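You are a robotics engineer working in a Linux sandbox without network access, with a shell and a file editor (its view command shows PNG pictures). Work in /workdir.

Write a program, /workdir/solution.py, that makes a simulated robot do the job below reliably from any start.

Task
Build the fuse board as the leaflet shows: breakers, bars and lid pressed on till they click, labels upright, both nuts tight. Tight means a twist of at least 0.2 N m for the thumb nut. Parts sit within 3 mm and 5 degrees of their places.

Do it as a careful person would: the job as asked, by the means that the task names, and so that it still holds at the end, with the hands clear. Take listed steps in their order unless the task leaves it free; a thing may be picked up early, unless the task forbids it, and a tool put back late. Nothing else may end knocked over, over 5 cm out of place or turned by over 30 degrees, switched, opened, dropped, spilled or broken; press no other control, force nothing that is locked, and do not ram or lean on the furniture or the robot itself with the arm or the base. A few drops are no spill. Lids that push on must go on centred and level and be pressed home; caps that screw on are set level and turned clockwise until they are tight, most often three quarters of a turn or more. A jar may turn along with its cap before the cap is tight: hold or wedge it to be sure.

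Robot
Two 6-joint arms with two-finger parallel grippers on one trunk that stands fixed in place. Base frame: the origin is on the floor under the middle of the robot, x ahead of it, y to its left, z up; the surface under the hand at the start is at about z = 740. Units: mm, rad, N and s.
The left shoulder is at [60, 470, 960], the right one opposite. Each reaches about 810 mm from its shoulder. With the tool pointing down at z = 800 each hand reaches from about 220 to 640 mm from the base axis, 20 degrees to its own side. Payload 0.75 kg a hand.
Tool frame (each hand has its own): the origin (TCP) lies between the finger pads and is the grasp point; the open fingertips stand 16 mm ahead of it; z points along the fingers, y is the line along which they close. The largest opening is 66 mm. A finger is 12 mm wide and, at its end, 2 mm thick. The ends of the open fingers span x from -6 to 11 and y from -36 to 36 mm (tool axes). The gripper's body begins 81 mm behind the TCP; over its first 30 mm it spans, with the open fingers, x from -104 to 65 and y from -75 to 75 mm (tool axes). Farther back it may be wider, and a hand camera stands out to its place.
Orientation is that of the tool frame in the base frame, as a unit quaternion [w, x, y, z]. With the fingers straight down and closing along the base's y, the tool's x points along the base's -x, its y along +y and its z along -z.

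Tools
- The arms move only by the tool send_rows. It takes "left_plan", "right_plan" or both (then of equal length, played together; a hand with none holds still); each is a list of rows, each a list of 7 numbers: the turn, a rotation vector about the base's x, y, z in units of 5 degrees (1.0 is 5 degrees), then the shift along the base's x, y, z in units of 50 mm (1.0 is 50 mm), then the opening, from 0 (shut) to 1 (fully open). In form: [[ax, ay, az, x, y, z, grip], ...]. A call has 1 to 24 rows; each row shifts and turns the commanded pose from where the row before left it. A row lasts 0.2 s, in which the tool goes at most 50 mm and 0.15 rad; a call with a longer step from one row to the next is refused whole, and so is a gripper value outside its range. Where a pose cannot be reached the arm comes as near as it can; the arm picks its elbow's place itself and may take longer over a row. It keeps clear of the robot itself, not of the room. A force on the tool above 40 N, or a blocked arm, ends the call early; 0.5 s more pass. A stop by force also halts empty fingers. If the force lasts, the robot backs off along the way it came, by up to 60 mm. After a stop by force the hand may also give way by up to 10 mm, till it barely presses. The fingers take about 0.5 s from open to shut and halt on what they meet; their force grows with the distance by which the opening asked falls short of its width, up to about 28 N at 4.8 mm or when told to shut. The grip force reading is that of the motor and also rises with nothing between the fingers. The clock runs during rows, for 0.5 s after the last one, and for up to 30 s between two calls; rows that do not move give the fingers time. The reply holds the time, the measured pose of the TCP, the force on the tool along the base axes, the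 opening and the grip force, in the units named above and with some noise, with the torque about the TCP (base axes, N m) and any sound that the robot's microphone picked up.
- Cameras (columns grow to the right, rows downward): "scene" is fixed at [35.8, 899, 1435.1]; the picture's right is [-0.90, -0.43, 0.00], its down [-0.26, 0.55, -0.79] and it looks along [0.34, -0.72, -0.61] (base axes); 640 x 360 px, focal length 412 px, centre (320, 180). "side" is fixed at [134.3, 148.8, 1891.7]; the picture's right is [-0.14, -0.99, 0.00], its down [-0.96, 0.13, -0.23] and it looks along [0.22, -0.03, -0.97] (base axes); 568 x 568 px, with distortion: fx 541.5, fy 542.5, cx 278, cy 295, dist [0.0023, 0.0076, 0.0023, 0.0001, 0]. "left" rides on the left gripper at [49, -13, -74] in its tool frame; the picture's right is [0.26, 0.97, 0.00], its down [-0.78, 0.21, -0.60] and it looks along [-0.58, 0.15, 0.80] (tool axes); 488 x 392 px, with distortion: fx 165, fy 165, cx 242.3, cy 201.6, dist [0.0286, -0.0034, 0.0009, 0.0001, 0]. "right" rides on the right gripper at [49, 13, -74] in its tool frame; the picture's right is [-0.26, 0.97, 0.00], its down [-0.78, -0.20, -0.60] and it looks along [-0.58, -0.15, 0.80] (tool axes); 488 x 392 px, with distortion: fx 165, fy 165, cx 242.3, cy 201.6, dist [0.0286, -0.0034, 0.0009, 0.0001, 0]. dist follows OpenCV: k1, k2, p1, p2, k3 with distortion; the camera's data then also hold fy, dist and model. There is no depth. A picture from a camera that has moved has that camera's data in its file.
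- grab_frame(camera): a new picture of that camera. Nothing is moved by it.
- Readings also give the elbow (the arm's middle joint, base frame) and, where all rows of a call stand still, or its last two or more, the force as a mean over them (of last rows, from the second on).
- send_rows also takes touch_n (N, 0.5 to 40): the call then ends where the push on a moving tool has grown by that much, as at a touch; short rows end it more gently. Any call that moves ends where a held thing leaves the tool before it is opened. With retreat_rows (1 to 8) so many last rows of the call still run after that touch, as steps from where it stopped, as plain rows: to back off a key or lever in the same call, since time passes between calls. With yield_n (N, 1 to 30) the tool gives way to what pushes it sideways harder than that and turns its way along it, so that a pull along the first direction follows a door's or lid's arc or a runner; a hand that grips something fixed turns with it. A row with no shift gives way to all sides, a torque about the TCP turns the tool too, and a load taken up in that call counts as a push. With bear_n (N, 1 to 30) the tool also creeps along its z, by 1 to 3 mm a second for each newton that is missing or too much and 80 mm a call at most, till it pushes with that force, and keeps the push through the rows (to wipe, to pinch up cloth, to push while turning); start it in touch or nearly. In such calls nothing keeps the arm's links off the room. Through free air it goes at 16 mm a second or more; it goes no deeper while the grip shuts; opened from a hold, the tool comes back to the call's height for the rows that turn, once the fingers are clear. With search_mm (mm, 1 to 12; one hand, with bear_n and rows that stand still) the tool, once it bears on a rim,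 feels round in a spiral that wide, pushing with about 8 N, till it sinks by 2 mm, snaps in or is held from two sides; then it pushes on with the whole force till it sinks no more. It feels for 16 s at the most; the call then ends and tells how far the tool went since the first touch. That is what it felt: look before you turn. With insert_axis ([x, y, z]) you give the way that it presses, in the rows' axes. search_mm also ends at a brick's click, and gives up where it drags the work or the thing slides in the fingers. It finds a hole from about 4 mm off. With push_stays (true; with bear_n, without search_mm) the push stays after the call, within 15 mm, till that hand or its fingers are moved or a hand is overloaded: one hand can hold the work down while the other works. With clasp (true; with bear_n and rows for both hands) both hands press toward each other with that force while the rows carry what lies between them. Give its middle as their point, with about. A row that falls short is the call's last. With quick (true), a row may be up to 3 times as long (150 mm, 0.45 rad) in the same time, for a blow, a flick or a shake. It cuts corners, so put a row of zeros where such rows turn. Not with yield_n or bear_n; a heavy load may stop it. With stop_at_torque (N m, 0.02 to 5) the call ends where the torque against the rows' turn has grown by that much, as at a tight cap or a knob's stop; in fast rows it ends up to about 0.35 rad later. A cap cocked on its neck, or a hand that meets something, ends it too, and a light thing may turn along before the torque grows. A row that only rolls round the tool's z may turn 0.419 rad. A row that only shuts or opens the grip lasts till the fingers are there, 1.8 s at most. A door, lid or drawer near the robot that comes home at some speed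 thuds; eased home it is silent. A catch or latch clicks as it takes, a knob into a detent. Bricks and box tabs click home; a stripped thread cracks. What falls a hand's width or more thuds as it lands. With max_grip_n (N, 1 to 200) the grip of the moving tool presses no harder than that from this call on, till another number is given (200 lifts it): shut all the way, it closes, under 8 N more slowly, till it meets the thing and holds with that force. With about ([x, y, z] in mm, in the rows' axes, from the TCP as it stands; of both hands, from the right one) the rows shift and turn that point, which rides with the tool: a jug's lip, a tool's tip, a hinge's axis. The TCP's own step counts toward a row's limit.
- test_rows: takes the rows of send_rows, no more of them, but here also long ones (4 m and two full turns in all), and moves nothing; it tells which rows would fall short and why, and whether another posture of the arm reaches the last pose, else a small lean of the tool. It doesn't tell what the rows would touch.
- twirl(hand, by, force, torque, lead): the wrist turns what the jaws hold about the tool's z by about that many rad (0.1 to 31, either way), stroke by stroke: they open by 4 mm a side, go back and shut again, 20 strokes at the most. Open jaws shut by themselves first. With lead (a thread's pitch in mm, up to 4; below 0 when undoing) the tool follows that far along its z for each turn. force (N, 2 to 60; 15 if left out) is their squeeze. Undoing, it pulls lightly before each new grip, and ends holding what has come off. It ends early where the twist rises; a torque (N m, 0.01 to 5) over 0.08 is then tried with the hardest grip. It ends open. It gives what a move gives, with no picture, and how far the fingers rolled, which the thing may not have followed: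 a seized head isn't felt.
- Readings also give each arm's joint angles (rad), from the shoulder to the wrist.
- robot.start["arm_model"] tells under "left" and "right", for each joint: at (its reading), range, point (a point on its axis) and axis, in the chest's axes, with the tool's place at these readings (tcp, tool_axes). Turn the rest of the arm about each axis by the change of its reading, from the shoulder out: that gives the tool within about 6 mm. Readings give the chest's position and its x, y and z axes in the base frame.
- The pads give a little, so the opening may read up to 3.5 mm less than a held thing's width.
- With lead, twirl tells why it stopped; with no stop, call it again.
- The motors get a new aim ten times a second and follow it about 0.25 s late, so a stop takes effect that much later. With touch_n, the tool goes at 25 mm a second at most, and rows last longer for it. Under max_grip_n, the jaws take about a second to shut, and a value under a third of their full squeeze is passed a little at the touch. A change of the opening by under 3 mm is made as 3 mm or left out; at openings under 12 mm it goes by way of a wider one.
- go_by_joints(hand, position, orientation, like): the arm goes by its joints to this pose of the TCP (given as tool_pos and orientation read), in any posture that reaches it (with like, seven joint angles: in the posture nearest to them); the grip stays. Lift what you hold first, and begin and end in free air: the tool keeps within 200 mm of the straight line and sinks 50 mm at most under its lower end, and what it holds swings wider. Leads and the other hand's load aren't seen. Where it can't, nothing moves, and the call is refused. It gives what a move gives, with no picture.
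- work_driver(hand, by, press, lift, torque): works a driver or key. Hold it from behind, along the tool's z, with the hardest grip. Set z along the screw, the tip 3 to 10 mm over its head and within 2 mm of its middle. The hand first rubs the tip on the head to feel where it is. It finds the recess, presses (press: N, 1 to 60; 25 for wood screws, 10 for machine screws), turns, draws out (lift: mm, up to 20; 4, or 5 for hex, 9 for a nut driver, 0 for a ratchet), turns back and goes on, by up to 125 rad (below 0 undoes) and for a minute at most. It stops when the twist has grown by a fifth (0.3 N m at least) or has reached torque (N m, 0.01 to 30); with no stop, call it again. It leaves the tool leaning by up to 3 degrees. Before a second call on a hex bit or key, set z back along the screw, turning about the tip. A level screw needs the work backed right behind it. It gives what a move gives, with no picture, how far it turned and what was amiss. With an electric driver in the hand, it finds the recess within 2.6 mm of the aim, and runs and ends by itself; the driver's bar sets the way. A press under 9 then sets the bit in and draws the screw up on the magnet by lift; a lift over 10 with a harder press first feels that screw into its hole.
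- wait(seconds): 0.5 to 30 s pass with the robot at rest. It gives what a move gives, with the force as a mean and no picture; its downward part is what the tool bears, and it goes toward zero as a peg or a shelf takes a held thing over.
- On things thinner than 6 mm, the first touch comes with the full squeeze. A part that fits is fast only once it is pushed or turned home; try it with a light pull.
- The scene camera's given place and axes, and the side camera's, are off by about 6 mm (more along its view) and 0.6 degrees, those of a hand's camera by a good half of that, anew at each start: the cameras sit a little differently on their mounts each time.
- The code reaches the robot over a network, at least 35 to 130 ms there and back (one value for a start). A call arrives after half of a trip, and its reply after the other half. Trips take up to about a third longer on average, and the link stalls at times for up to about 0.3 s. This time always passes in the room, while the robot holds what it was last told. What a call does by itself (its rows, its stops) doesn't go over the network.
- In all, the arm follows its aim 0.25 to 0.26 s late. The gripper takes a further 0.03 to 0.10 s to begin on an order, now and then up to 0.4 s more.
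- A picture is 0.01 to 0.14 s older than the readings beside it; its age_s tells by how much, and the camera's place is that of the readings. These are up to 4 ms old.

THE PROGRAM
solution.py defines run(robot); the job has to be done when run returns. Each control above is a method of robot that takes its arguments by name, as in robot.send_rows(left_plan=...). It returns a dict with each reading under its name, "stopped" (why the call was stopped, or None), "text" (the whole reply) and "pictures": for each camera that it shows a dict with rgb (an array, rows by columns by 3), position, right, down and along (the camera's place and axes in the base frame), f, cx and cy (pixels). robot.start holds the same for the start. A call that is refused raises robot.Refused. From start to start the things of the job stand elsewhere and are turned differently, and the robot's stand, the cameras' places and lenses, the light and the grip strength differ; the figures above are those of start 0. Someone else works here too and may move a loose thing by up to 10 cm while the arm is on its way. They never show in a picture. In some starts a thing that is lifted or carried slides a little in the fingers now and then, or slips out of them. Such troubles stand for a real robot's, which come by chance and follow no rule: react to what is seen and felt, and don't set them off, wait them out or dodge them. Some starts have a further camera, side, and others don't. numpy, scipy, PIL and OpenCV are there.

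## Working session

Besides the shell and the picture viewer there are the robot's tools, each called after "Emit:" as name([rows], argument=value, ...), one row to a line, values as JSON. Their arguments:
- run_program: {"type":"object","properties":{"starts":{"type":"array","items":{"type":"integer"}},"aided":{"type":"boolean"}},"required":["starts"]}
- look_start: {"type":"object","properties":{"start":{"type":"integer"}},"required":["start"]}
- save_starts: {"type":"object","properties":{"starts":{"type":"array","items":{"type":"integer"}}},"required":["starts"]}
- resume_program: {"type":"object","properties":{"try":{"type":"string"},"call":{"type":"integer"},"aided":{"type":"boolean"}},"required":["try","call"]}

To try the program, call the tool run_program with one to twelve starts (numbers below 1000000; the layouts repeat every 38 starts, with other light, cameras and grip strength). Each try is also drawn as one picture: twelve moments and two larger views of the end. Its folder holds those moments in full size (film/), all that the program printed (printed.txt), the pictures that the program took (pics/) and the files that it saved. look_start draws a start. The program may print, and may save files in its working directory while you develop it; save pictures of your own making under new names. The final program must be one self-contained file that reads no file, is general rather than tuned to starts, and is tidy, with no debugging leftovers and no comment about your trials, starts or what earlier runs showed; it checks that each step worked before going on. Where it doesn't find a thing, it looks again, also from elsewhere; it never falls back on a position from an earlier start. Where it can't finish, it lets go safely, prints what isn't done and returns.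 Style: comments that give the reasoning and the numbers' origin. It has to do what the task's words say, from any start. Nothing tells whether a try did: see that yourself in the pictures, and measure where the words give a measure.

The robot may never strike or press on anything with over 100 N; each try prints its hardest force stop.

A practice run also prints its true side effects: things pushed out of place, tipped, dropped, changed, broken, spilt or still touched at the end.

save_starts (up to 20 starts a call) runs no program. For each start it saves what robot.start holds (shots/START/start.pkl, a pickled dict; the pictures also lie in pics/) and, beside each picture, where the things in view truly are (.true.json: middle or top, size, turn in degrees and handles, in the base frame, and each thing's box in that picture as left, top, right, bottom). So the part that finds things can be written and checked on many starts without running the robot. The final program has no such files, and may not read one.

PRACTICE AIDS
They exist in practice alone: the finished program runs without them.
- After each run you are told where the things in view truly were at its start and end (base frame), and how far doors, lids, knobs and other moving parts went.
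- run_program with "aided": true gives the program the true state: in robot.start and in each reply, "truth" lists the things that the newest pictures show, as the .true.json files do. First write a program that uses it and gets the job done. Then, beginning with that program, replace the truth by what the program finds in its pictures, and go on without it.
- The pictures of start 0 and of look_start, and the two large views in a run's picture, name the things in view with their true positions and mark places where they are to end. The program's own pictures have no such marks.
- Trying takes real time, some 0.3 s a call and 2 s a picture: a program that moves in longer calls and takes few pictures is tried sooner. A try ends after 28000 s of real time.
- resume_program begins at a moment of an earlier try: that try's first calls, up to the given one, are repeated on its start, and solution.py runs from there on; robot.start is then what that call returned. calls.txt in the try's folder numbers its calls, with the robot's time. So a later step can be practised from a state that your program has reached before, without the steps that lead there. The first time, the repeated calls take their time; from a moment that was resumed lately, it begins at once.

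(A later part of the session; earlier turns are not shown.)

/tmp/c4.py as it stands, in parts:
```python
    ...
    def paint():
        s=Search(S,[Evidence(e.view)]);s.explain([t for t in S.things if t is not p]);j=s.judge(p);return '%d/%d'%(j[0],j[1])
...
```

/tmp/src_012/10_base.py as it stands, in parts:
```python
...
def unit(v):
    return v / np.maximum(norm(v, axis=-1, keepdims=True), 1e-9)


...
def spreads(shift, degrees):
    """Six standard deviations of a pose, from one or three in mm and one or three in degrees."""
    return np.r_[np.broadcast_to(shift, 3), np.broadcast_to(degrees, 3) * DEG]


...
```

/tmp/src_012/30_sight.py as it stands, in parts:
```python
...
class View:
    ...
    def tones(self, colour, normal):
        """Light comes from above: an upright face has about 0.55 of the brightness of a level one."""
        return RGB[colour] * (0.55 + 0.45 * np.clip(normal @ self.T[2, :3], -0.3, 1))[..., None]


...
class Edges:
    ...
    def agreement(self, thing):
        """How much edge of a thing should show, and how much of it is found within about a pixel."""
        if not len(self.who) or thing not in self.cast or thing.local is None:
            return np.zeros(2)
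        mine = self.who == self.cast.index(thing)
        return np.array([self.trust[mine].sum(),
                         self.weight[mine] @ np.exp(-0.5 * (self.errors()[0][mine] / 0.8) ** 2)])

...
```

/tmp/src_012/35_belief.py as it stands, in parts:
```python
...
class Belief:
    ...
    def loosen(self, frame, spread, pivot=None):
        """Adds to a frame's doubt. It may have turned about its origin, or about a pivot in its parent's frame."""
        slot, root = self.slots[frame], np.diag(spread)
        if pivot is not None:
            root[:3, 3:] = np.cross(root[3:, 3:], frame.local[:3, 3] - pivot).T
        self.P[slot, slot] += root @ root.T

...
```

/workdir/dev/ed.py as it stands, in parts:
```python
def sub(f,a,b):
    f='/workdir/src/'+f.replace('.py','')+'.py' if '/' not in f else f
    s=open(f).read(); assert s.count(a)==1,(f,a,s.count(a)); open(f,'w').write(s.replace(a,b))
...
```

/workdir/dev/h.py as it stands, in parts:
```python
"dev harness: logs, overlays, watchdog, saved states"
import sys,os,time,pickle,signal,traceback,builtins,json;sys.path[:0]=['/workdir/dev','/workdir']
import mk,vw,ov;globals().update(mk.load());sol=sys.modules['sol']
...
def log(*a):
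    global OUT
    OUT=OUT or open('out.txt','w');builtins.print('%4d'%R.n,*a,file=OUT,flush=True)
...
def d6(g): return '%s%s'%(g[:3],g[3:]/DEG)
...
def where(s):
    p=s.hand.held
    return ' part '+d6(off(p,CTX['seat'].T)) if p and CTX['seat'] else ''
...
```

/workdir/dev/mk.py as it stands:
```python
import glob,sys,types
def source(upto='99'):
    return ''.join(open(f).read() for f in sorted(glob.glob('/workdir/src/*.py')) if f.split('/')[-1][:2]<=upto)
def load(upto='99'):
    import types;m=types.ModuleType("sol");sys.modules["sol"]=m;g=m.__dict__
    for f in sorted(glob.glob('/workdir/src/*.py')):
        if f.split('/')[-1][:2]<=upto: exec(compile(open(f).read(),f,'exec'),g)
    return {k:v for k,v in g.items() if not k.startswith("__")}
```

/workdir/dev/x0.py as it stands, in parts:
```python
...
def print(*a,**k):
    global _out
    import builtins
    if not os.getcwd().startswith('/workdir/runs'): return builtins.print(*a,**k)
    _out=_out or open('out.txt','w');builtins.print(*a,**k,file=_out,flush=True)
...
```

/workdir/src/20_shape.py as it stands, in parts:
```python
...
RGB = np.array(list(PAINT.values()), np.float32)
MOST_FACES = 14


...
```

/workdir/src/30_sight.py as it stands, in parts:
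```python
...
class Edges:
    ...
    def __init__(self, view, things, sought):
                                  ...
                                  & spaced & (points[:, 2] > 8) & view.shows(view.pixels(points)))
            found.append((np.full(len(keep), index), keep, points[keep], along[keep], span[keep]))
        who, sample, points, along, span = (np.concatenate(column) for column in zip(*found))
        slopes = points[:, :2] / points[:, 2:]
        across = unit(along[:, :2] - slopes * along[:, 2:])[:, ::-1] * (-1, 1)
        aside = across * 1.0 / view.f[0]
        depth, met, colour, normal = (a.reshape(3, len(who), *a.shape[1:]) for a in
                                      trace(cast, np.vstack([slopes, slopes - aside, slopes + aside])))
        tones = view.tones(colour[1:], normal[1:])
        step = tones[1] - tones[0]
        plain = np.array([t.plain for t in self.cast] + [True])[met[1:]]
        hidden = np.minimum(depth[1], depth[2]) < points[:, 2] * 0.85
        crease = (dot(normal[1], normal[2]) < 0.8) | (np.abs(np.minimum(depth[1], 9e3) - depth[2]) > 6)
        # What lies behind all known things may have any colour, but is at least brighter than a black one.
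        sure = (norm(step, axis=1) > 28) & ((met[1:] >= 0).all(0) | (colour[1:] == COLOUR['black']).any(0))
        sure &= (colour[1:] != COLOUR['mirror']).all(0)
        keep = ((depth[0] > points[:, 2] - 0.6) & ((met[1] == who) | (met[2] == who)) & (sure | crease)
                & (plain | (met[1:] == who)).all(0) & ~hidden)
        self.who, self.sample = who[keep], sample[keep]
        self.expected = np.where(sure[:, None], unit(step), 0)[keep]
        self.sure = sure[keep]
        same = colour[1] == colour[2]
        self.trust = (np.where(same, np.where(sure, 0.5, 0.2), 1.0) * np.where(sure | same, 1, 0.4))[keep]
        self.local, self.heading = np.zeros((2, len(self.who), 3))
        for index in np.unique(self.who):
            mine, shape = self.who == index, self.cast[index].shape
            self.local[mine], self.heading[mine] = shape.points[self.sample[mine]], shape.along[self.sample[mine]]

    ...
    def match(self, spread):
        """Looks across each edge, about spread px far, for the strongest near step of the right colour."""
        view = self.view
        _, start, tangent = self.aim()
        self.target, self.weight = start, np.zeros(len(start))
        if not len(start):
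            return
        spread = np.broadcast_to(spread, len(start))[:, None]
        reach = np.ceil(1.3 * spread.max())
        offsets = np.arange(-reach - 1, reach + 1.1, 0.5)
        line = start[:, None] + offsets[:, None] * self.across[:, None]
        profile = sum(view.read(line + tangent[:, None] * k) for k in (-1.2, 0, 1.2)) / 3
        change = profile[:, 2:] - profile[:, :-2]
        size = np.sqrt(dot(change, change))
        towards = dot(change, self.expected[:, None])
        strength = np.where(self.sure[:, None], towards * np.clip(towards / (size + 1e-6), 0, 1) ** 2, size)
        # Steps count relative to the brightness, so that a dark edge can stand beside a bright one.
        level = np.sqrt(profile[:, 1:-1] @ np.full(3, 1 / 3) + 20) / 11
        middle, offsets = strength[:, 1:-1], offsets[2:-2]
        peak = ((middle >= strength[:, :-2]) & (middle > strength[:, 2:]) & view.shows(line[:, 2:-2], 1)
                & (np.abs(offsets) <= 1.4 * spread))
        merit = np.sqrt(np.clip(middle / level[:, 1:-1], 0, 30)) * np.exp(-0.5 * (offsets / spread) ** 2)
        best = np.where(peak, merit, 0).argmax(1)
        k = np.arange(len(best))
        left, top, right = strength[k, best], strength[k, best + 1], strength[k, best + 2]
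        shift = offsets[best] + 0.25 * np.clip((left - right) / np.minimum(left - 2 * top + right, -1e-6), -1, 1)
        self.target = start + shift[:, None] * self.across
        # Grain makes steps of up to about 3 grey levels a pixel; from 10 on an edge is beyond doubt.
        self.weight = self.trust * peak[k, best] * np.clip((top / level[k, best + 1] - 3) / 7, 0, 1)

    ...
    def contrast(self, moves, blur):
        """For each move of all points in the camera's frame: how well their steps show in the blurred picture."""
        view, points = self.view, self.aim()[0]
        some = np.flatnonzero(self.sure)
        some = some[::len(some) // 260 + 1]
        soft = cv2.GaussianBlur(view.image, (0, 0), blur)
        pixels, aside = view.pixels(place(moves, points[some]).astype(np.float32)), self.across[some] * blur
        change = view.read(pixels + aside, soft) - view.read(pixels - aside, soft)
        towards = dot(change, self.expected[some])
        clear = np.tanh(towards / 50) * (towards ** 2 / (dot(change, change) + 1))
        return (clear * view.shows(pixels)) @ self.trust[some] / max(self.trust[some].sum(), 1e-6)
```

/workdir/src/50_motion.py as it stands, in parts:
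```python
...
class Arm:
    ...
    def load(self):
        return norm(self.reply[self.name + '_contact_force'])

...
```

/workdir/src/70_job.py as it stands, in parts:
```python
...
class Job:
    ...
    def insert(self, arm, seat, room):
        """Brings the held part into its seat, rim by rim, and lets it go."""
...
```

```bash
cd /workdir; cp -r src src_013; cat dev/ed.py; cat > /tmp/e1.py <<'E'
import sys;sys.path.insert(0,'/workdir/dev')
from ed import *
sub('20_shape',"MOST_FACES = 14\n","""# Metal shows from dull to glaring, as it happens to face the lamp: so many times as bright as its paint.
GLEAMS = np.where(np.isin(list(PAINT), ('brass', 'copper'))[:, None], (1, 0.55, 1.3, 1.65), 1)
MOST_FACES = 14
""")
sub('30_sight',"""        tones = view.tones(colour[1:], normal[1:])
        step = tones[1] - tones[0]
""","""        tones = view.tones(colour[1:], normal[1:])[:, :, None] * GLEAMS[colour[1:], :, None]
        steps = tones[1] - tones[0]
""")
sub('30_sight',"sure = (norm(step, axis=1) > 28)","sure = (norm(steps[:, 0], axis=1) > 28)")
sub('30_sight',"self.expected = np.where(sure[:, None], unit(step), 0)[keep]","self.expected = (unit(steps) * sure[:, None, None])[keep].swapaxes(1, 2).astype(np.float32)")
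sub('30_sight',"towards = dot(change, self.expected[:, None])","towards = (change @ self.expected).max(2)")
sub('30_sight',"towards = dot(change, self.expected[some])","towards = (change.swapaxes(0, 1) @ self.expected[some]).max(2).T")
E
./py /tmp/e1.py; cat > /tmp/t1.py <<'E'
import sys,pickle,re;sys.path.insert(0,'/workdir/dev')
from h import *
import h,vw,ov,glob
class RR: n=0
h.R=RR;h.log=lambda *a:None
C={}
def logs(run):
    if run not in C: C[run]={e[0]:e for e in pickle.load(open(f'/workdir/runs/{run}/log.pkl','rb'))}
    return C[run]
def picture(run,n):
    pic=dict(logs(run)[n][4]['pic']);pic['rgb']=cv2.imdecode(pic['rgb'],1);return pic
def held(run,n):
    S,k=pickle.load(open(f'/workdir/runs/{run}/hold/{n}.pkl','rb'));return S,S.hands[k],picture(run,n)
if __name__=='__main__':
  for run in ('013_start3','013_start19','013_start1'):
    for f in sorted(glob.glob(f'/workdir/runs/{run}/hold/*.pkl'),key=lambda f:int(f.split('/')[-1][:-4])):
        n=int(f.split('/')[-1][:-4]);S,k=pickle.load(open(f,'rb'));p=S.hands[k].held
        if p.kind not in('nut','neutral','earth','comb') or n>775: continue
        out=[]
        for G in (np.ones_like(GLEAMS),GLEAMS):
            sol.GLEAMS=G;S,hd,pic=held(run,n);p=hd.held;S.belief.loosen(p,spreads((0.7, 0.2, 0.7), (0.6, 1.2, 0.6)),PADS);L=p.local;t=time.time()
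            a=S.see(hd,pic).agreement(p);out.append('%d/%d %.2f %s %.2fs'%(a[1],a[0],a[1]/a[0],d6(gap(L,p.local)),time.time()-t))
        print(run,n,p.kind,*out)
E
./py /tmp/t1.py
```

```text
def sub(f,a,b):
    f='/workdir/src/'+f.replace('.py','')+'.py' if '/' not in f else f
    s=open(f).read(); assert s.count(a)==1,(f,a,s.count(a)); open(f,'w').write(s.replace(a,b))
def cut(f,a,b,new):
    f='/workdir/src/'+f.replace('.py','')+'.py' if '/' not in f else f
    s=open(f).read(); assert s.count(a)==1,(f,a,s.count(a));i=s.index(a);j=len(s) if b is None else s.index(b,i); open(f,'w').write(s[:i]+new+s[j:])
013_start3 104 neutral 55/85 0.65 [-1.5 -0.3  0.7][-0.2  1.9 -0.4] 0.17s 55/85 0.65 [-1.5 -0.3  0.7][-0.2  1.8 -0.4] 0.16s
013_start3 126 neutral 176/214 0.83 [-0.3  0.2  0.6][ 0.2 -1.   0. ] 0.11s 176/214 0.82 [-0.3  0.1  0.6][ 0.2 -1.   0.1] 0.12s
013_start3 150 earth 46/125 0.37 [-0.   0.1 -0.7][-0.1  0.7 -0.2] 0.13s 71/125 0.57 [-0.4 -0.5  0.9][-0.7  0.  -0.6] 0.13s
013_start3 163 earth 49/96 0.51 [-0.6  0.4  0.5][-0.2 -2.1  0.2] 0.12s 105/138 0.76 [-1.8  0.1  4.1][-0.3 -5.6 -0. ] 0.12s
013_start3 493 comb 58/113 0.51 [-0.7  0.9  0.5][ 0.3 -0.1 -0.7] 0.30s 72/108 0.67 [-0.5  0.6  0.4][-0.  -0.  -0.2] 0.29s
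013_start3 495 comb 55/116 0.47 [-0.3  0.4  0.4][-0.1 -0.1 -0.2] 0.29s 61/109 0.56 [-0.3 -0.4  0.5][-0.2 -0.2  0.4] 0.29s
013_start3 499 comb 48/117 0.41 [-0.6 -0.2 -0. ][ 0.2 -0.5  0.1] 0.30s 60/117 0.51 [-0.5 -0.6 -0.3][ 0.2 -0.8  0.4] 0.30s
013_start3 630 nut 42/78 0.54 [ 0.2 -0.3  1.7][ 0.3 -0.  -0.2] 0.21s 53/78 0.68 [ 0.2 -0.2  1.9][ 0.2  0.4 -0.2] 0.21s
013_start3 632 nut 48/79 0.61 [-0.3 -0.1  0.5][ 0.4 -0.3 -0.2] 0.20s 56/79 0.71 [-0.3  0.   0.7][ 0.2 -0.2 -0. ] 0.20s
013_start3 739 nut 39/84 0.47 [ 0.   0.1 -1. ][ 0.  -0.1  0.1] 0.22s 56/82 0.69 [ 0.9  0.2 -2.3][ 0.1 -0.5  0.1] 0.22s
013_start3 741 nut 37/84 0.44 [ 0.5  0.1 -0.6][-0.   0.3  0. ] 0.22s 46/82 0.56 [ 1.   0.2 -1.6][ 0.1 -0.3  0. ] 0.22s
013_start3 773 nut 19/81 0.24 [0.8 0.5 0.9][ 0.3 -0.1  0.1] 0.18s 28/80 0.36 [-0.2  0.2  0. ][ 0.1 -0.2  0. ] 0.18s
013_start3 775 nut 21/78 0.28 [ 0.4  0.3 -1.1][ 0.3 -0.1  0.2] 0.19s 59/84 0.70 [-2.1  0.   1.6][-0.2 -2.   0.1] 0.19s
013_start19 101 neutral 67/137 0.49 [-0.8  0.2  1. ][-1.4  1.  -0.1] 0.17s 63/129 0.49 [-0.3  0.1  0.3][ 0.2  3.1 -0.1] 0.16s
013_start19 113 neutral 90/152 0.59 [ 0.1 -0.2 -0.1][0.6 0.9 0. ] 0.09s 86/154 0.56 [ 0.1 -0.2 -0. ][0.6 0.7 0. ] 0.09s
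013_start19 115 neutral 74/137 0.54 [-0.1 -0.   0.1][0.1 0.5 0. ] 0.09s 75/140 0.54 [-0.2 -0.1  0.1][ 0.3 -0.5 -0. ] 0.09s
013_start19 133 earth 77/169 0.46 [-1.3  0.6  4.2][ 0.8  3.9 -0.8] 0.12s 123/175 0.70 [-0.1  0.5  3.4][ 0.2  4.8 -0.8] 0.12s
013_start19 146 earth 95/161 0.59 [ 0.3 -0.6 -0.6][0.5 1.1 0.1] 0.10s 93/162 0.58 [ 0.3 -0.6 -0.7][0.5 0.8 0.1] 0.10s
013_start19 148 earth 77/151 0.51 [-0.5 -0.1  0.4][ 0.2 -1.1  0. ] 0.10s 82/152 0.54 [-0.5 -0.1  0.4][ 0.4 -1.2  0.1] 0.10s
013_start19 160 earth 92/164 0.57 [-0.3 -0.3  0.5][ 0.6 -0.  -0.5] 0.10s 95/164 0.58 [-0.3 -0.3  0.6][ 0.3 -0.3 -0.5] 0.10s
013_start19 162 earth 78/171 0.46 [-0.3 -0.1  0.3][ 0.  -0.4 -0.1] 0.09s 84/171 0.49 [-0.2 -0.1  0.2][ 0.1 -0.2 -0.1] 0.09s
013_start19 169 earth 68/147 0.46 [ 0.4 -0.1 -0.2][ 0.1  1.5 -0.2] 0.09s 68/147 0.46 [ 0.4 -0.1 -0.5][ 0.1  0.6 -0.2] 0.09s
013_start19 196 earth 169/248 0.69 [3.  0.8 0.2][-2.1  4.7 -1.6] 0.11s 150/249 0.60 [2.7 0.8 0.6][-2.   4.7 -1.5] 0.11s
013_start19 210 earth 135/237 0.57 [-0.2  0.5  1. ][ 0.1 -0.3  0.7] 0.21s 140/237 0.59 [-0.5  0.7  1.3][-0.1 -0.4  0.5] 0.20s
013_start19 212 earth 138/236 0.58 [-0.3  0.1  0.2][ 0.1 -0.3  0. ] 0.16s 139/237 0.59 [-0.4  0.3  0.5][-0.1 -0.2 -0.2] 0.16s
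013_start19 220 earth 174/231 0.75 [0.1 0.4 0.3][-1.1 -0.3 -0.7] 0.11s 179/229 0.78 [0.1 0.5 0.4][-1.2 -0.3 -0.8] 0.11s
013_start19 240 earth 182/237 0.77 [2.2 0.4 3.9][-1.1  9.5  0.1] 0.12s 138/237 0.58 [2.3 0.1 3.3][-0.9  9.1  0.4] 0.12s
013_start19 726 comb 81/139 0.58 [-0.4 -0.1  0.7][ 0.3  0.2 -0. ] 0.19s 98/142 0.69 [-0.4 -0.3  0.6][-0.   0.2  0.1] 0.19s
013_start19 728 comb 79/142 0.56 [-0.1 -0.2  0.3][0.3 0.  0.1] 0.20s 96/143 0.67 [-0.2 -0.3  0.2][-0.  -0.1  0.3] 0.21s
013_start19 732 comb 64/160 0.40 [ 1.4 -0.  -0.4][ 0.4 -0.5  0.1] 0.24s 77/148 0.53 [ 0.2 -0.2 -0.5][ 0.3 -0.4  0.3] 0.24s
013_start19 744 earth 128/208 0.62 [0.7 0.1 1.7][0.3 2.3 0.2] 0.19s 135/209 0.65 [0.7 0.4 1.9][-0.   2.4  0. ] 0.19s
013_start19 755 comb 81/142 0.58 [-0.4 -0.7  1.6][-0.3  1.6  0.3] 0.20s 93/143 0.65 [-0.3 -0.7  1.5][-0.3  1.7  0.4] 0.19s
013_start19 757 comb 79/140 0.57 [ 0.2 -0.  -0.1][-0.2  0.2 -0. ] 0.20s 89/141 0.64 [ 0.2  0.  -0.1][-0.1  0.3 -0.1] 0.20s
013_start19 760 comb 64/143 0.45 [ 0.6  0.3 -1.1][-0.4 -0.5 -0.1] 0.20s 70/144 0.49 [ 0.6  0.3 -1.1][ 0.1 -0.6 -0. ] 0.21s
013_start1 117 neutral 58/118 0.50 [-0.6  0.2 -0.2][ 0.2  2.2 -0.1] 0.16s 55/118 0.47 [-0.5  0.2 -0.2][ 0.1  2.6 -0.1] 0.15s
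013_start1 141 neutral 87/205 0.43 [ 0.2  0.2 -0.7][-0.9  0.5 -0.4] 0.18s 100/207 0.48 [ 0.4  0.1 -0.9][-0.7  1.  -0.4] 0.17s
013_start1 154 neutral 179/232 0.77 [-1.7  0.4  1.2][-0.3 -0.7  0. ] 0.10s 174/233 0.75 [-1.6  0.6  1.2][-0.6 -0.6 -0.2] 0.10s
013_start1 156 neutral 139/230 0.61 [0.4 0.1 0. ][-0.2  0.5 -0. ] 0.08s 157/232 0.68 [ 1.9 -0.   1. ][0.1 3.8 0. ] 0.08s
013_start1 161 neutral 154/220 0.70 [-0.2  0.2  0.1][-0.3 -0.2 -0.1] 0.08s 144/220 0.66 [0.2 0.1 0.2][-0.1  0.5 -0.1] 0.08s
013_start1 180 earth 70/141 0.50 [-0.   0.  -0.2][-0.4  0.5 -0.2] 0.13s 62/131 0.48 [ 0.1 -0.1  0. ][ 0.7  1.6 -0. ] 0.13s
013_start1 193 earth 76/157 0.48 [ 0.  -0.  -0.5][0.3 0.4 0.1] 0.09s 69/157 0.44 [-0.1  0.  -0.2][-0.1 -0.3  0. ] 0.09s
013_start1 195 earth 66/130 0.51 [-0.3  0.  -0.2][ 0.1 -0.5  0.3] 0.09s 67/131 0.52 [-0.3 -0.  -0.2][ 0.3 -1.   0.1] 0.09s
013_start1 695 nut 25/79 0.32 [0.3 0.1 0. ][-0.2 -1.1 -0.1] 0.13s 58/79 0.74 [ 0.2 -0.  -0.4][-0.1 -1.2  0. ] 0.13s
013_start1 697 nut 31/82 0.39 [ 0.4  0.1 -0.7][ 0. -1. -0.] 0.12s 59/80 0.74 [-0.2 -0.1 -0.5][ 0.1 -1.   0.2] 0.12s
```

```bash
cd /workdir; wc -l src/*; cat src/70_job.py
```

```text
    84 src/10_base.py
   118 src/20_shape.py
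   122 src/25_parts.py
   283 src/30_sight.py
   133 src/35_belief.py
   117 src/40_arm.py
   144 src/45_scene.py
   289 src/47_find.py
    61 src/48_room.py
   199 src/50_motion.py
   206 src/60_plan.py
   544 src/70_job.py
  2300 total


# ---------------------------------------------------------------- the job

# By kind, in mm over the seat: where it is lined up; for each rim on its way, where it can catch on it and below
# which it is past it; and where the fingers must have room to let it go. Then whether it clicks.
Fit = collections.namedtuple('Fit', 'over rims loose clicks')
FITS = {'grommet': Fit(45, [(23, 16)], 2, False), 'comb': Fit(42, [(8.3, 6)], 3, True),
        'sleeve': Fit(75, [(53, 49)], 2, False), 'cover': Fit(45, [(13, 6.5)], 2, False),
        'nut': Fit(35, [(10.6, 9.3)], 7, False), 'lid': Fit(36, [(5.1, 8)], 2, True),
        **{kind: Fit(34, [(8.8, 6.5)], 3, True) for kind in ('neutral', 'earth')},
        **{kind: Fit(85, [(33.3, 28), (7.4, 7.4)], 2, True) for kind in MODULES}}
# A module passes its first rim this far aside, clear of its neighbour and of the comb's trough.
MODULE_ASIDE = np.array([2, -3, 0])
# Breakers click at about 20 N, the bars and the comb at 25 N; the robot stops by itself at 40 N.
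PUSHES = 12, 20, 27, 33, 39
# Shut on nothing, the jaws read less than this; the thinnest hold is 7 mm.
EMPTY = 3
# Twice the twist that the task asks for, since the arm feels it only to some tenths.
TWIST = 0.4
NUT_TURNS = 6.5
# The places on the mat at which the first pictures are aimed, then those for a further search.
SURVEY = ([('right', x, y) for x, y in ((0, -400), (-200, -400), (-200, -180), (-40, -200))]
          + [('left', x, y) for x, y in ((-70, 60), (-200, 70), (-200, 330), (0, 330))])
BEAT = np.array([(x, y, 0) for x in (-220, -70, 80) for y in (-400, -250, -90, 70, 230, 390)], float)


def way_out(T):
    """As near to straight up as the open fingers can go without brushing what is between them."""
    return unit(Z - T[:3, 1] * T[2, 1])


class Job:
    def __init__(self, robot):
        self.robot, self.scene = robot, Scene(robot.start)
        self.belief, self.housing = self.scene.belief, self.scene.housing
        self.arms = {name: Arm(robot, self.scene, name) for name in self.scene.hands}
        self.parked, self.in_hand, self.sky = set(), None, None

    @property
    def clicked(self):
        """Whether a click was heard since this step began."""
        return any(arm.clicks for arm in self.arms.values())

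    # ------------------------------------------------------------ moving about

    def park(self, arm):
        if arm.name not in self.parked:
            arm.travel(self.scene.base.T @ pose(DOWN, (300, -450 * arm.tool.side, 1030)), self.sky, OPEN)
            self.parked.add(arm.name)

    def use(self, name):
        """An arm to work with, once the other is out of its way."""
        self.park(self.arms['left' if name == 'right' else 'right'])
        self.parked.discard(name)
        return self.arms[name]

    # ------------------------------------------------------------ looking

    def view_from(self, point, sight, charge, name=None):
        """Takes a hand, the named one if it can, to where a point lies at sight in its frame. Returns its arm."""
        planner = Planner(self.scene)
        wanted = [other == name if name else other not in self.parked for other in planner.names]
        name, T = planner.pointing(point, sight, OPEN, 0, charge - np.c_[wanted] * (20 if name else 2))
        arm = self.use(name)
        arm.travel(T, self.sky, OPEN)
        return arm

    def view_of(self, point, heading, name=None):
        """A view from 180 mm above, with the camera facing about that way."""
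        return self.view_from(point, Z * 180, 3 * ATTITUDES[:, :2, 0] @ (np.cos(heading), np.sin(heading)), name)

    def view_aslant(self, point, name):
        """A close view between the open fingers, about 50 degrees off the vertical."""
        sight = np.array([-35, 0, 55])
        return self.view_from(point, sight, 25 * np.abs(ATTITUDES[:, 2] @ unit(sight) + 0.65), name)

    def survey(self):
        scene, shots, evidence = self.scene, [], []
        for name, arm in self.arms.items():
            scene.see(arm.hand, self.robot.start['pictures'][name])
            arm.sync()
        self.sky = Room(scene.hazards + [Thing('clutter', np.eye(4))])
        for name, x, y in SURVEY:
            arm = self.view_of(np.array([x, y, 0]), 0, name)
            picture = self.robot.grab_frame(camera=arm.name)['pictures'][arm.name]
            scene.see(arm.hand, picture)
            shots.append((arm.hand, arm.tool.q, picture))
        # The first pictures are fitted once more with all that the later ones taught about the arms.
        for hand, q, picture in shots:
            hand.tool.q = q
            view = scene.see(hand, picture).view
            view.freeze()
            evidence.append(Evidence(view))
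        for arm in self.arms.values():
            arm.note(arm.reply)
        Search(scene, evidence).find(scene.parts)
        self.seek(scene.parts, np.array([80, -330, 0]), 3, evidence)

    def seek(self, parts, near, views, evidence=()):
        """Looks for lost parts from ever new places, beginning near a point."""
        evidence, near = list(evidence), near * (1, 1, 0)
        places = [near, near] + 2 * list(BEAT[np.argsort(norm(BEAT - near, axis=1))])
        for k, point in enumerate(places[:views]):
            if all(part.local is not None for part in parts):
                return
            try:
                view = self.view_of(point, 2.4 * k + dice.normal(0, 0.3)).look().view
            except Trouble:
                continue
            view.freeze()
            evidence.append(Evidence(view))
            if len(evidence) > 1:
                Search(self.scene, evidence[-4:], fallen=True).find(parts)

    def search(self, view, unknown):
        """A search in one view for some parts, with all other things in their places."""
        search = Search(self.scene, [Evidence(view)], fallen=True)
        search.explain([thing for thing in self.scene.things if thing not in unknown])
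        return search

    def look(self, arm):
        """Takes a picture. Parts that are lost, or have gone from their places, are sought in it."""
        edges = arm.look()
        doubtful = [part for part in self.scene.loose if part is not self.in_hand
                    and edges.agreement(part)[1] < 0.25 * edges.agreement(part)[0] - 5]
        if doubtful or self.scene.lost:
            search = self.search(edges.view, doubtful)
            for part in doubtful:
                if search.judge(part)[0] < -CLEAR_GAIN:
                    part.lose()
            search.find(self.scene.lost, (0.55,))
        return edges

    def confirm(self, part, edges, *guesses):
        """Tells whether a picture shows a part about where it is thought to be, or at one of some other poses.
        If not, the part is sought in all of the picture."""
        search, T = self.search(edges.view, [part]), part.T
        if is_there(part, edges.agreement(part), 0.5) and search.judge(part)[0] > 0 and (search.likeliest(part) == T).all():
            return True
        part.lose()
        if any(search.judge(Thing(part.kind, guess))[0] > 0 and search.take(part, guess, 0.45) for guess in (T, *guesses)):
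            return True
        search.find([part])
        return False

    def check_hold(self, arm):
        """Looks how the part now lies in the fingers. That it has slid far is believed only if it fits clearly better."""
        part, belief = arm.hand.held, self.belief
        if arm.hand.opening < EMPTY:
            raise Trouble(f'the {part.kind} is no longer in the hand')
        belief.loosen(part, spreads((0.7, 0.2, 0.7), (0.6, 1.2, 0.6)), PADS)
        edges = self.look(arm)
        (shown, matched), before = edges.agreement(part), belief.memory()
        if matched < 0.6 * shown:
            belief.loosen(part, spreads((5, 1.5, 5), (3, 9, 3)), PADS)
            belief.seek(edges.view, self.scene.things, [part], 0.8)
            shown, again = belief.fit([edges.view], self.scene.things, [part])[0].agreement(part)
            if again < max(1.5 * matched + 5, 0.45 * shown):
                belief.recall(before)

    def touched(self, arm):
        """A push bends the arm in ways that its readings don't tell. The mat can slide, and the housing on it."""
        self.belief.loosen(arm.tool, np.repeat([0, 0.003], 6))
        self.belief.loosen(self.scene.base, spreads((0.4, 0.4, 0), (0, 0, 0.04)))
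        self.belief.loosen(self.housing, spreads((0.3, 0.3, 0), (0, 0, 0.1)))

    # ------------------------------------------------------------ picking and placing

    def pick(self, leg):
        arm, part = self.use(leg.hand), leg.part
        part.local = leg.start
        T = part.T @ leg.grasp
        arm.travel(arm.above(T, Planner(self.scene, part).room, HOVER, way_out(T)), self.sky, OPEN)
        self.belief.loosen(part, spreads((2, 2, 0), (0, 0, 3)))
        if (not self.confirm(part, self.look(arm))
                or (np.abs(gap(T, part.T @ leg.grasp)) > spreads(10, 12)).any()):
            raise Trouble(f'the {part.kind} is not where it was')
        T, room = part.T @ leg.grasp, Planner(self.scene, part).room
        leeway = room.leeway(T[None], np.array([min(leg.width + PLAY, OPEN)]))[0]
        # The spare room is shared between the fingers' insides and outsides.
        opening = min(leg.width + PLAY + (0, 2, 4, 7, 10)[leeway], OPEN)
        height = (arm.tool.T - T)[:3, 3] @ way_out(T)
        arm.line(shifted(T, way_out(T) * 0.75 * height), speed=10, grip=opening / OPEN)
        arm.line(T, speed=10)
        if norm(gap(arm.tool.T, T)[:3]) > 2:
            arm.line(T, speed=10)
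        blocked = norm(gap(arm.tool.T, T)[:3]) > 4.5
        if not blocked:
            arm.jaws(0)
        # The pads give by up to 3.5 mm.
        if blocked or not -5 < arm.hand.opening - leg.width < 3:
            arm.jaws(opening)
            arm.line(arm.above(arm.tool.T, room, HOVER, way_out(T)))
            raise Trouble(f'the fingers missed the {part.kind}')
        # The jaws bring the part to their middle and square to the pads; along them it stays as it lay.
        planned, axis = leg.grasp @ pose(p=PADS), leg.grasp[:3, 1]
        shift, turn = gap(planned, inv(part.T) @ arm.tool.T @ pose(p=PADS)).reshape(2, 3)
        part.local = pose(p=PADS) @ inv(nudged(planned, np.r_[shift - axis * (axis @ shift), axis * (axis @ turn)]))
        part.parent, arm.hand.held = arm.tool, part
        self.belief.admit(part, spreads((0.8, 0.4, 0.8), (0.6, 1, 0.6)), PADS)
        return arm, room

    def release(self, arm, room, spare):
        part = arm.hand.held
        with contextlib.suppress(Stop):
            arm.press(arm.tool.T, 0, rows=2, rest=0)
        part.local, part.parent, arm.hand.held = part.T, self.scene.bench, None
        self.belief.admit(part, spreads(1.5, 3))
        arm.jaws(arm.hand.opening + spare)
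        arm.line(arm.above(arm.tool.T, room, HOVER, way_out(arm.tool.T)), speed=16)

    def put(self, arm, spot, room):
        part = arm.hand.held
        arm.travel(arm.above(spot @ inv(part.local), room, 25), self.sky)
        self.check_hold(arm)
        if Planner(self.scene, part).room.headroom(place(spot, part.shape.skin), 0, 0) < -3:
            raise Trouble(f'the place for the {part.kind} is taken')
        arm.line(*shifted(spot, np.outer((15, -1.5), Z)) @ inv(part.local), speed=9, touch=True)
        if part.middle[2] - place(spot, part.shape.middle)[2] > 5:
            raise Trouble(f'something is under the {part.kind}')
        self.release(arm, room, PLAY + 4)
        part.local = room.settle(part.shape, SET_DOWN.get(part.kind, UPRIGHT), part.T[None])[0]
        self.belief.admit(part, RESTING)

    def recover(self):
        """Frees the hands: a part that has fallen counts as lost, one that is still held is put down.
        If it has turned in the fingers, they may have room only when it is let go a little above the mat."""
        for h, arm in enumerate(self.arms.values()):
            for height in (0, 0, 4, 8, 12):
                part = arm.hand.held
                if part is None or self.clicked:
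                    break
                with contextlib.suppress(Trouble):
                    arm.jaws(0)
                    if arm.hand.opening < EMPTY:
                        part.lose()
                        arm.hand.held = None
                        break
                    planner, so_far = Planner(self.scene, part), np.where(np.arange(2) == h, 0, np.inf)[:, None]
                    grasp, width = inv(part.local)[None], np.array([arm.hand.opening])
                    self.put(arm, planner.any_spot(grasp, width, so_far, part.middle, height)[2], planner.room)
            self.let_go(arm)

    def let_go(self, arm):
        """Lowers a part that could not be put down properly onto whatever is under it, and opens the hand."""
        part = arm.hand.held
        if part:
            room = Planner(self.scene, part).room
            height = room.headroom(place(part.T, part.shape.skin), 0, 0)
            with contextlib.suppress(Trouble):
                arm.line(shifted(arm.tool.T, -Z * max(height, 0)), speed=9, touch=True)
            with contextlib.suppress(Trouble):
                self.release(arm, room, PLAY + 2)

    def make_room(self, part, seat):
        """Moves a loose part that keeps the fingers from this one or from its seat, or else just the nearest."""
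        planner, fit = Planner(self.scene, part), FITS[part.kind]
        seats = shifted(seat.T, Z * fit.loose) @ ways_round(part.kind)
        poses, rise = (planner.starts(), HOVER) if planner.can_hold(seats, fit.over) else (seats, fit.over)
        point, freeing = place(poses[0], part.shape.middle), []
        others = sorted((other for other in self.scene.loose if other is not part),
                        key=lambda other: other.shape.outside(place(inv(other.T), point)[None])[0])[:5]
        for other in others:
            T, other.local = other.local, None
            freeing += [other] * int(Planner(self.scene, part).can_hold(poses, rise))
            other.local = T
        for other in freeing + others * (poses is not seats):
            with contextlib.suppress(Trouble):
                leg = Planner(self.scene, other).leg_aside(point)
                break
        else:
            raise Trouble(f'no hand can bring the {part.kind} to its seat')
        self.in_hand = leg.part
        try:
            arm, room = self.pick(leg)
            self.put(arm, leg.goal, room)
        finally:
            self.in_hand = part

    # ------------------------------------------------------------ seating

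    def push(self, arm, T):
        """Presses down at T, ever harder, till it clicks or the hand has slid past it."""
        self.touched(arm)
        for force in PUSHES:
            height = (arm.tool.T - T)[2, 3]
            if self.clicked or height < -4 or arm.load > 33:
                break
            arm.press(shifted(T, Z * height), force)

    def insert(self, arm, seat, room):
        """Brings the held part into its seat, rim by rim, and lets it go."""
        part = arm.hand.held
        fit, module = FITS[part.kind], part.kind in MODULES

        def off():
            return (part.T - seat.T)[:3, 3]

        def at(height, shift=0):
            # To turn the wrist for an error that moves no corner by 0.6 mm would do more harm than good.
            near = norm(gap(part.T, seat.T)[3:]) * part.shape.radius < 0.6
            return pose((part if near else seat).T[:3, :3], seat.T[:3, 3] + Z * height + shift) @ inv(part.local)

        def check():
            self.check_hold(arm)
            T, body = at(fit.loose), RADII > 10
            if not arm.reaches(T) or room.headroom(place(T, balls_at(arm.hand.opening)[body]), RADII[body] - 3, 0) < 0:
                raise Trouble(f'the {part.kind} has turned in the fingers')

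        def dip(start, entry, shift):
            arm.line(start, at(entry + 10, shift), speed=12)
            check()
            arm.line(at(entry + 5, shift), speed=4)
            if norm((off() - shift)[:2]) > 1.1:
                arm.line(at(entry + 3, shift), speed=4)
            arm.line(at(entry + 1, shift), at(max(entry - 10, 2 if module else -1), shift), speed=4, touch=True)

        def sink():
            """The rest of the way from below the last rim. Tells whether the part may be let go."""
            if off()[2] > 9 and not module:
                arm.line(at(off()[2] - 4), at(-1), speed=6, touch=True)
            # The comb is held off its middle, so it is pressed in later. Nor is a module pressed on out of place:
            # it would click anywhere along the rail.
            if module and not -1.5 < off()[1] < 2.5:
                return False
            if fit.clicks and part.kind != 'comb' and off()[2] < 10:
                self.push(arm, at(0))
            elif off()[2] > 2:
                arm.press(shifted(at(0), Z * off()[2]), 5)
            if part.shape.radius > 25 and not self.clicked:
                # With one end caught, a long part turns in the fingers, which then go down as if it were in.
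                self.touched(arm)
                check()
            return off()[2] < fit.loose + 3 and norm(gap(part.T, seat.T)[3:5]) * part.shape.radius < 2.5

        # The arm is too soft to slide a part about on a rim, so one that catches is lifted and tried again.
        rims, aim, misses = [], np.zeros(3), 0
        while not self.clicked:
            if misses > 13:
                raise Trouble(f'the {part.kind} does not go into its seat')
            try:
                if rims:
                    start = shifted(arm.tool.T, Z * max(rims[0][0] + 8 - off()[2], 1))
                else:
                    arm.travel(at(fit.over, 1.5 * MODULE_ASIDE * module), self.sky)
                    check()
                    rims, start = list(fit.rims), at(fit.over - 6, MODULE_ASIDE * module)
                (entry, inside), shift = rims[0], aim + MODULE_ASIDE * (len(rims) > 1)
                dip(start, entry, shift)
                # Heights are known only to a millimetre or two, so the bound gives a little with every miss.
                if off()[2] < inside + 0.2 * misses:
                    if len(rims) > 1:
                        rims, aim = rims[1:], np.zeros(3)
                        continue
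                    if sink():
                        break
                # A caught part slides a little. The next try starts half that way back, and further out on a spiral.
                spiral = spin(2, 2.4 * misses) @ X * 0.45 * np.sqrt(misses + 1)
                aim, misses = spiral + np.clip(shift - off(), -3, 3) * (0.5, 0.5, 0), misses + 1
            except Stop:
                rims, misses = [], misses + 5
            self.touched(arm)
        self.release(arm, room, PLAY + 1)

    def thumb(self, part):
        """Presses a part that lies in its seat with the shut fingertips. Returns the arm that did it."""
        top = (4, 0, NOSE_TOP) if part.kind in MODULES else (0, 0, 2 * part.shape.middle[2])
        planner = Planner(self.scene)
        name, T = planner.pointing(place(part.T, top) + Z * 5, FINGERTIP, 0, 30, 0)
        arm, grasp = self.use(name), inv(part.T) @ shifted(T, -Z * 5)
        arm.travel(arm.above(T, planner.room, 20), self.sky, 0)
        self.look(arm)
        with contextlib.suppress(Stop):
            arm.line(shifted(part.T @ grasp, Z * 12), part.T @ grasp, speed=7, touch=True)
            self.push(arm, shifted(part.T @ grasp, -Z * 5))
            arm.press(arm.tool.T, 0, rows=2, rest=0)
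        arm.line(arm.above(arm.tool.T, planner.room, HOVER), speed=16)
        self.belief.loosen(part, spreads((0.5, 0.5, 3), 2))
        return arm

    def misfit(self, part, seat):
        """How far a part is from its seat: across and upward in mm, and in degrees."""
        shift = part.middle - place(seat.T, part.shape.middle)
        if part.kind in ROUND:
            return norm(shift[:2]), shift[2], np.arccos(min(abs(part.T[2, 2]), 1)) / DEG
        return norm(shift[:2]), shift[2], min(norm(gap(T, part.T)[3:]) for T in seat.T @ ways_round(part.kind)) / DEG

    def lies_in(self, arm, part, seat):
        """Looks whether a part that was let go is over its seat and below the rim."""
        self.confirm(part, self.look(arm), seat.T)
        if part.local is None:
            raise Trouble(f'the {part.kind} is not to be seen at its seat')
        if part.kind != 'nut' and self.misfit(part, seat)[1] > 1:
            # A picture from above tells little of heights.
            self.belief.loosen(part, spreads((0, 0, 1.5), 0))
            self.look(self.view_aslant(part.middle, arm.name))
        across, up, turn = self.misfit(part, seat)
        return across < 4 and turn < 8 and up < max(FITS[part.kind].rims[-1][1] + 1, FITS[part.kind].loose + 4)

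    def screw(self, nut, seat):
        """Turns a nut down in bouts of about two turns, with a look before each. Tells whether it is tight."""
        planner, stops = Planner(self.scene, nut), 0
        name, poses = planner.strokes(seat.T)
        arm, poses = self.use(name), inv(seat.T) @ poses

        def stroke():
            return shifted(seat.T @ poses, Z * self.misfit(nut, seat)[1])

        # It is tight when the twist has stopped the hand twice, the second time at once.
        while stops < 2 and nut.turns < NUT_TURNS + 3:
            arm.travel(arm.above(stroke()[0], planner.room, 25), self.sky, NUT_OPENING)
            self.touched(arm)
            self.belief.loosen(nut, spreads((0, 0, 0.7), 0))
            self.look(arm)
            arm.line(shifted(stroke()[0], Z * 15), stroke()[0], speed=12)
            try:
                for k in range(int(np.ceil(2 * 360 / 5 / len(poses)))):
                    if k:
                        arm.jaws(NUT_OPENING)
                        arm.follow(arm.tool.joints(stroke()[::-1]), 48, rest=0)
                    arm.jaws(0)
                    if abs(arm.hand.opening - 25) > 3:
                        raise Trouble('the fingers missed the nut')
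                    through = arm.twist(stroke(), TWIST)
                    turned = norm(arm.tool.joints(stroke()) - arm.tool.q, axis=1).argmin() * 5 / 360
                    # The thread's pitch is 1 mm.
                    nut.local = shifted(nut.local, -Z * np.clip(self.misfit(nut, seat)[1], 0, turned))
                    nut.turns += turned
                    stops = 0 if through else 1 if turned > 0.1 else stops + 1
                    if stops:
                        break
            finally:
                arm.jaws(NUT_OPENING)
                arm.line(shifted(arm.tool.T, Z * 28), speed=14)
        if stops > 1 and nut.turns > NUT_TURNS - 1:
            return True
        # The count and the twist disagree. A nut that is down although it still turns has slipped in the pads.
        self.belief.loosen(nut, spreads((0, 0, 4), 0))
        self.look(self.view_aslant(nut.middle, name))
        up = self.misfit(nut, seat)[1]
        if up > 5 and not stops:
            nut.local, nut.parent, nut.turns = nut.T, self.scene.bench, None
            self.belief.admit(nut, spreads(2, 3))
        return up < 2.5

    def finish(self, arm, part, seat):
        """Checks a part that was let go at its seat, and does what is left to do. Tells whether it is home."""
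        if self.clicked or not self.lies_in(arm, part, seat):
            return self.clicked
        across, up, turn = self.misfit(part, seat)
        if FITS[part.kind].clicks:
            arm = self.thumb(part)
            if not self.clicked:
                self.lies_in(arm, part, seat)
            return self.clicked
        if part.kind == 'nut':
            # From now on it is only turned: to pull at it would lift the housing.
            part.local, part.parent, part.turns = shifted(seat.local, Z * up), self.housing, 0
            self.belief.admit(part, spreads((0.3, 0.3, 1), 0.5))
            return self.screw(part, seat)
        if part.kind == 'grommet' and 1.8 < up < 5:
            # Only its underside has a groove, 3 mm deep. So it stands on its head.
            part.local = part.T @ overturned('grommet')
        return up <= (1.8 if part.kind == 'grommet' else 2.5) and turn < 5

    # ------------------------------------------------------------ the steps

    def plan(self, parts, seat):
        fit = FITS[parts[0].kind]
        for skews in SKEWS:
            leg = min((Planner(self.scene, part).first_leg(shifted(seat.T, Z * fit.loose), fit.over, skews)
                       for part in parts), key=lambda leg: leg.cost)
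            if np.isfinite(leg.cost):
                break
        return leg

    def candidates(self, kind):
        """The part that was begun with, or else all of its kind that aren't built in; sought if none is known."""
        parts = [self.in_hand] if self.in_hand else [p for p in self.scene.parts if p.kind == kind and p.seat is None]
        if all(part.local is None for part in parts):
            self.seek(parts[:1], np.zeros(3) if parts[0].last is None else parts[0].last, 2 + 2 * len(BEAT))
        return [part for part in parts if part.local is not None]

    def advance(self, parts, seat):
        """Takes one of some like parts one leg further. Tells whether it is then home."""
        if parts[0].turns is not None:
            return self.screw(parts[0], seat)
        leg = self.plan(parts, seat)
        if not np.isfinite(leg.cost):
            self.make_room(leg.part, seat)
            return False
        part = self.in_hand = leg.part
        # Unless this leg works, another grasp is liked better next time.
        part.failed.append((leg.hand, leg.grasp))
        arm, room = self.pick(leg)
        if not leg.last:
            self.put(arm, leg.goal, room)
            part.failed.pop()
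            return False
        seat = Frame(min(seat.local @ ways_round(part.kind), key=lambda T: norm(gap(T, leg.goal)[3:])), self.housing)
        self.insert(arm, seat, room)
        return self.finish(arm, part, seat)

    def mount(self, kind, seat):
        """One step of the leaflet. Tells whether it is done."""
        self.in_hand = None
        for arm in self.arms.values():
            arm.clicks = 0
        for _ in range(16):
            parts = self.candidates(kind)
            if not parts:
                print(f'No {kind} is to be seen.')
                break
            try:
                home = self.advance(parts, seat)
            except Trouble as trouble:
                print(f'{kind}: {trouble}')
                self.recover()
                home = self.clicked
            if home:
                part = self.in_hand
                part.local, part.parent, part.seat = seat.local, self.housing, seat
                self.belief.admit(part, spreads((0.5, 1, 0.5), 0.5))
                return True
        return False

    def build(self):
        left = list(SEATS)
        try:
            self.survey()
            while left and self.mount(left[0][0], Frame(left[0][1], self.housing)):
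                left.pop(0)
        except Trouble as trouble:
            print(trouble)
        for arm in self.arms.values():
            self.let_go(arm)
            with contextlib.suppress(Trouble):
                self.park(arm)
        print('Not done: ' + ', '.join(kind for kind, _ in left) if left else 'The fuse board is built.')


def run(robot):
    Job(robot).build()
```

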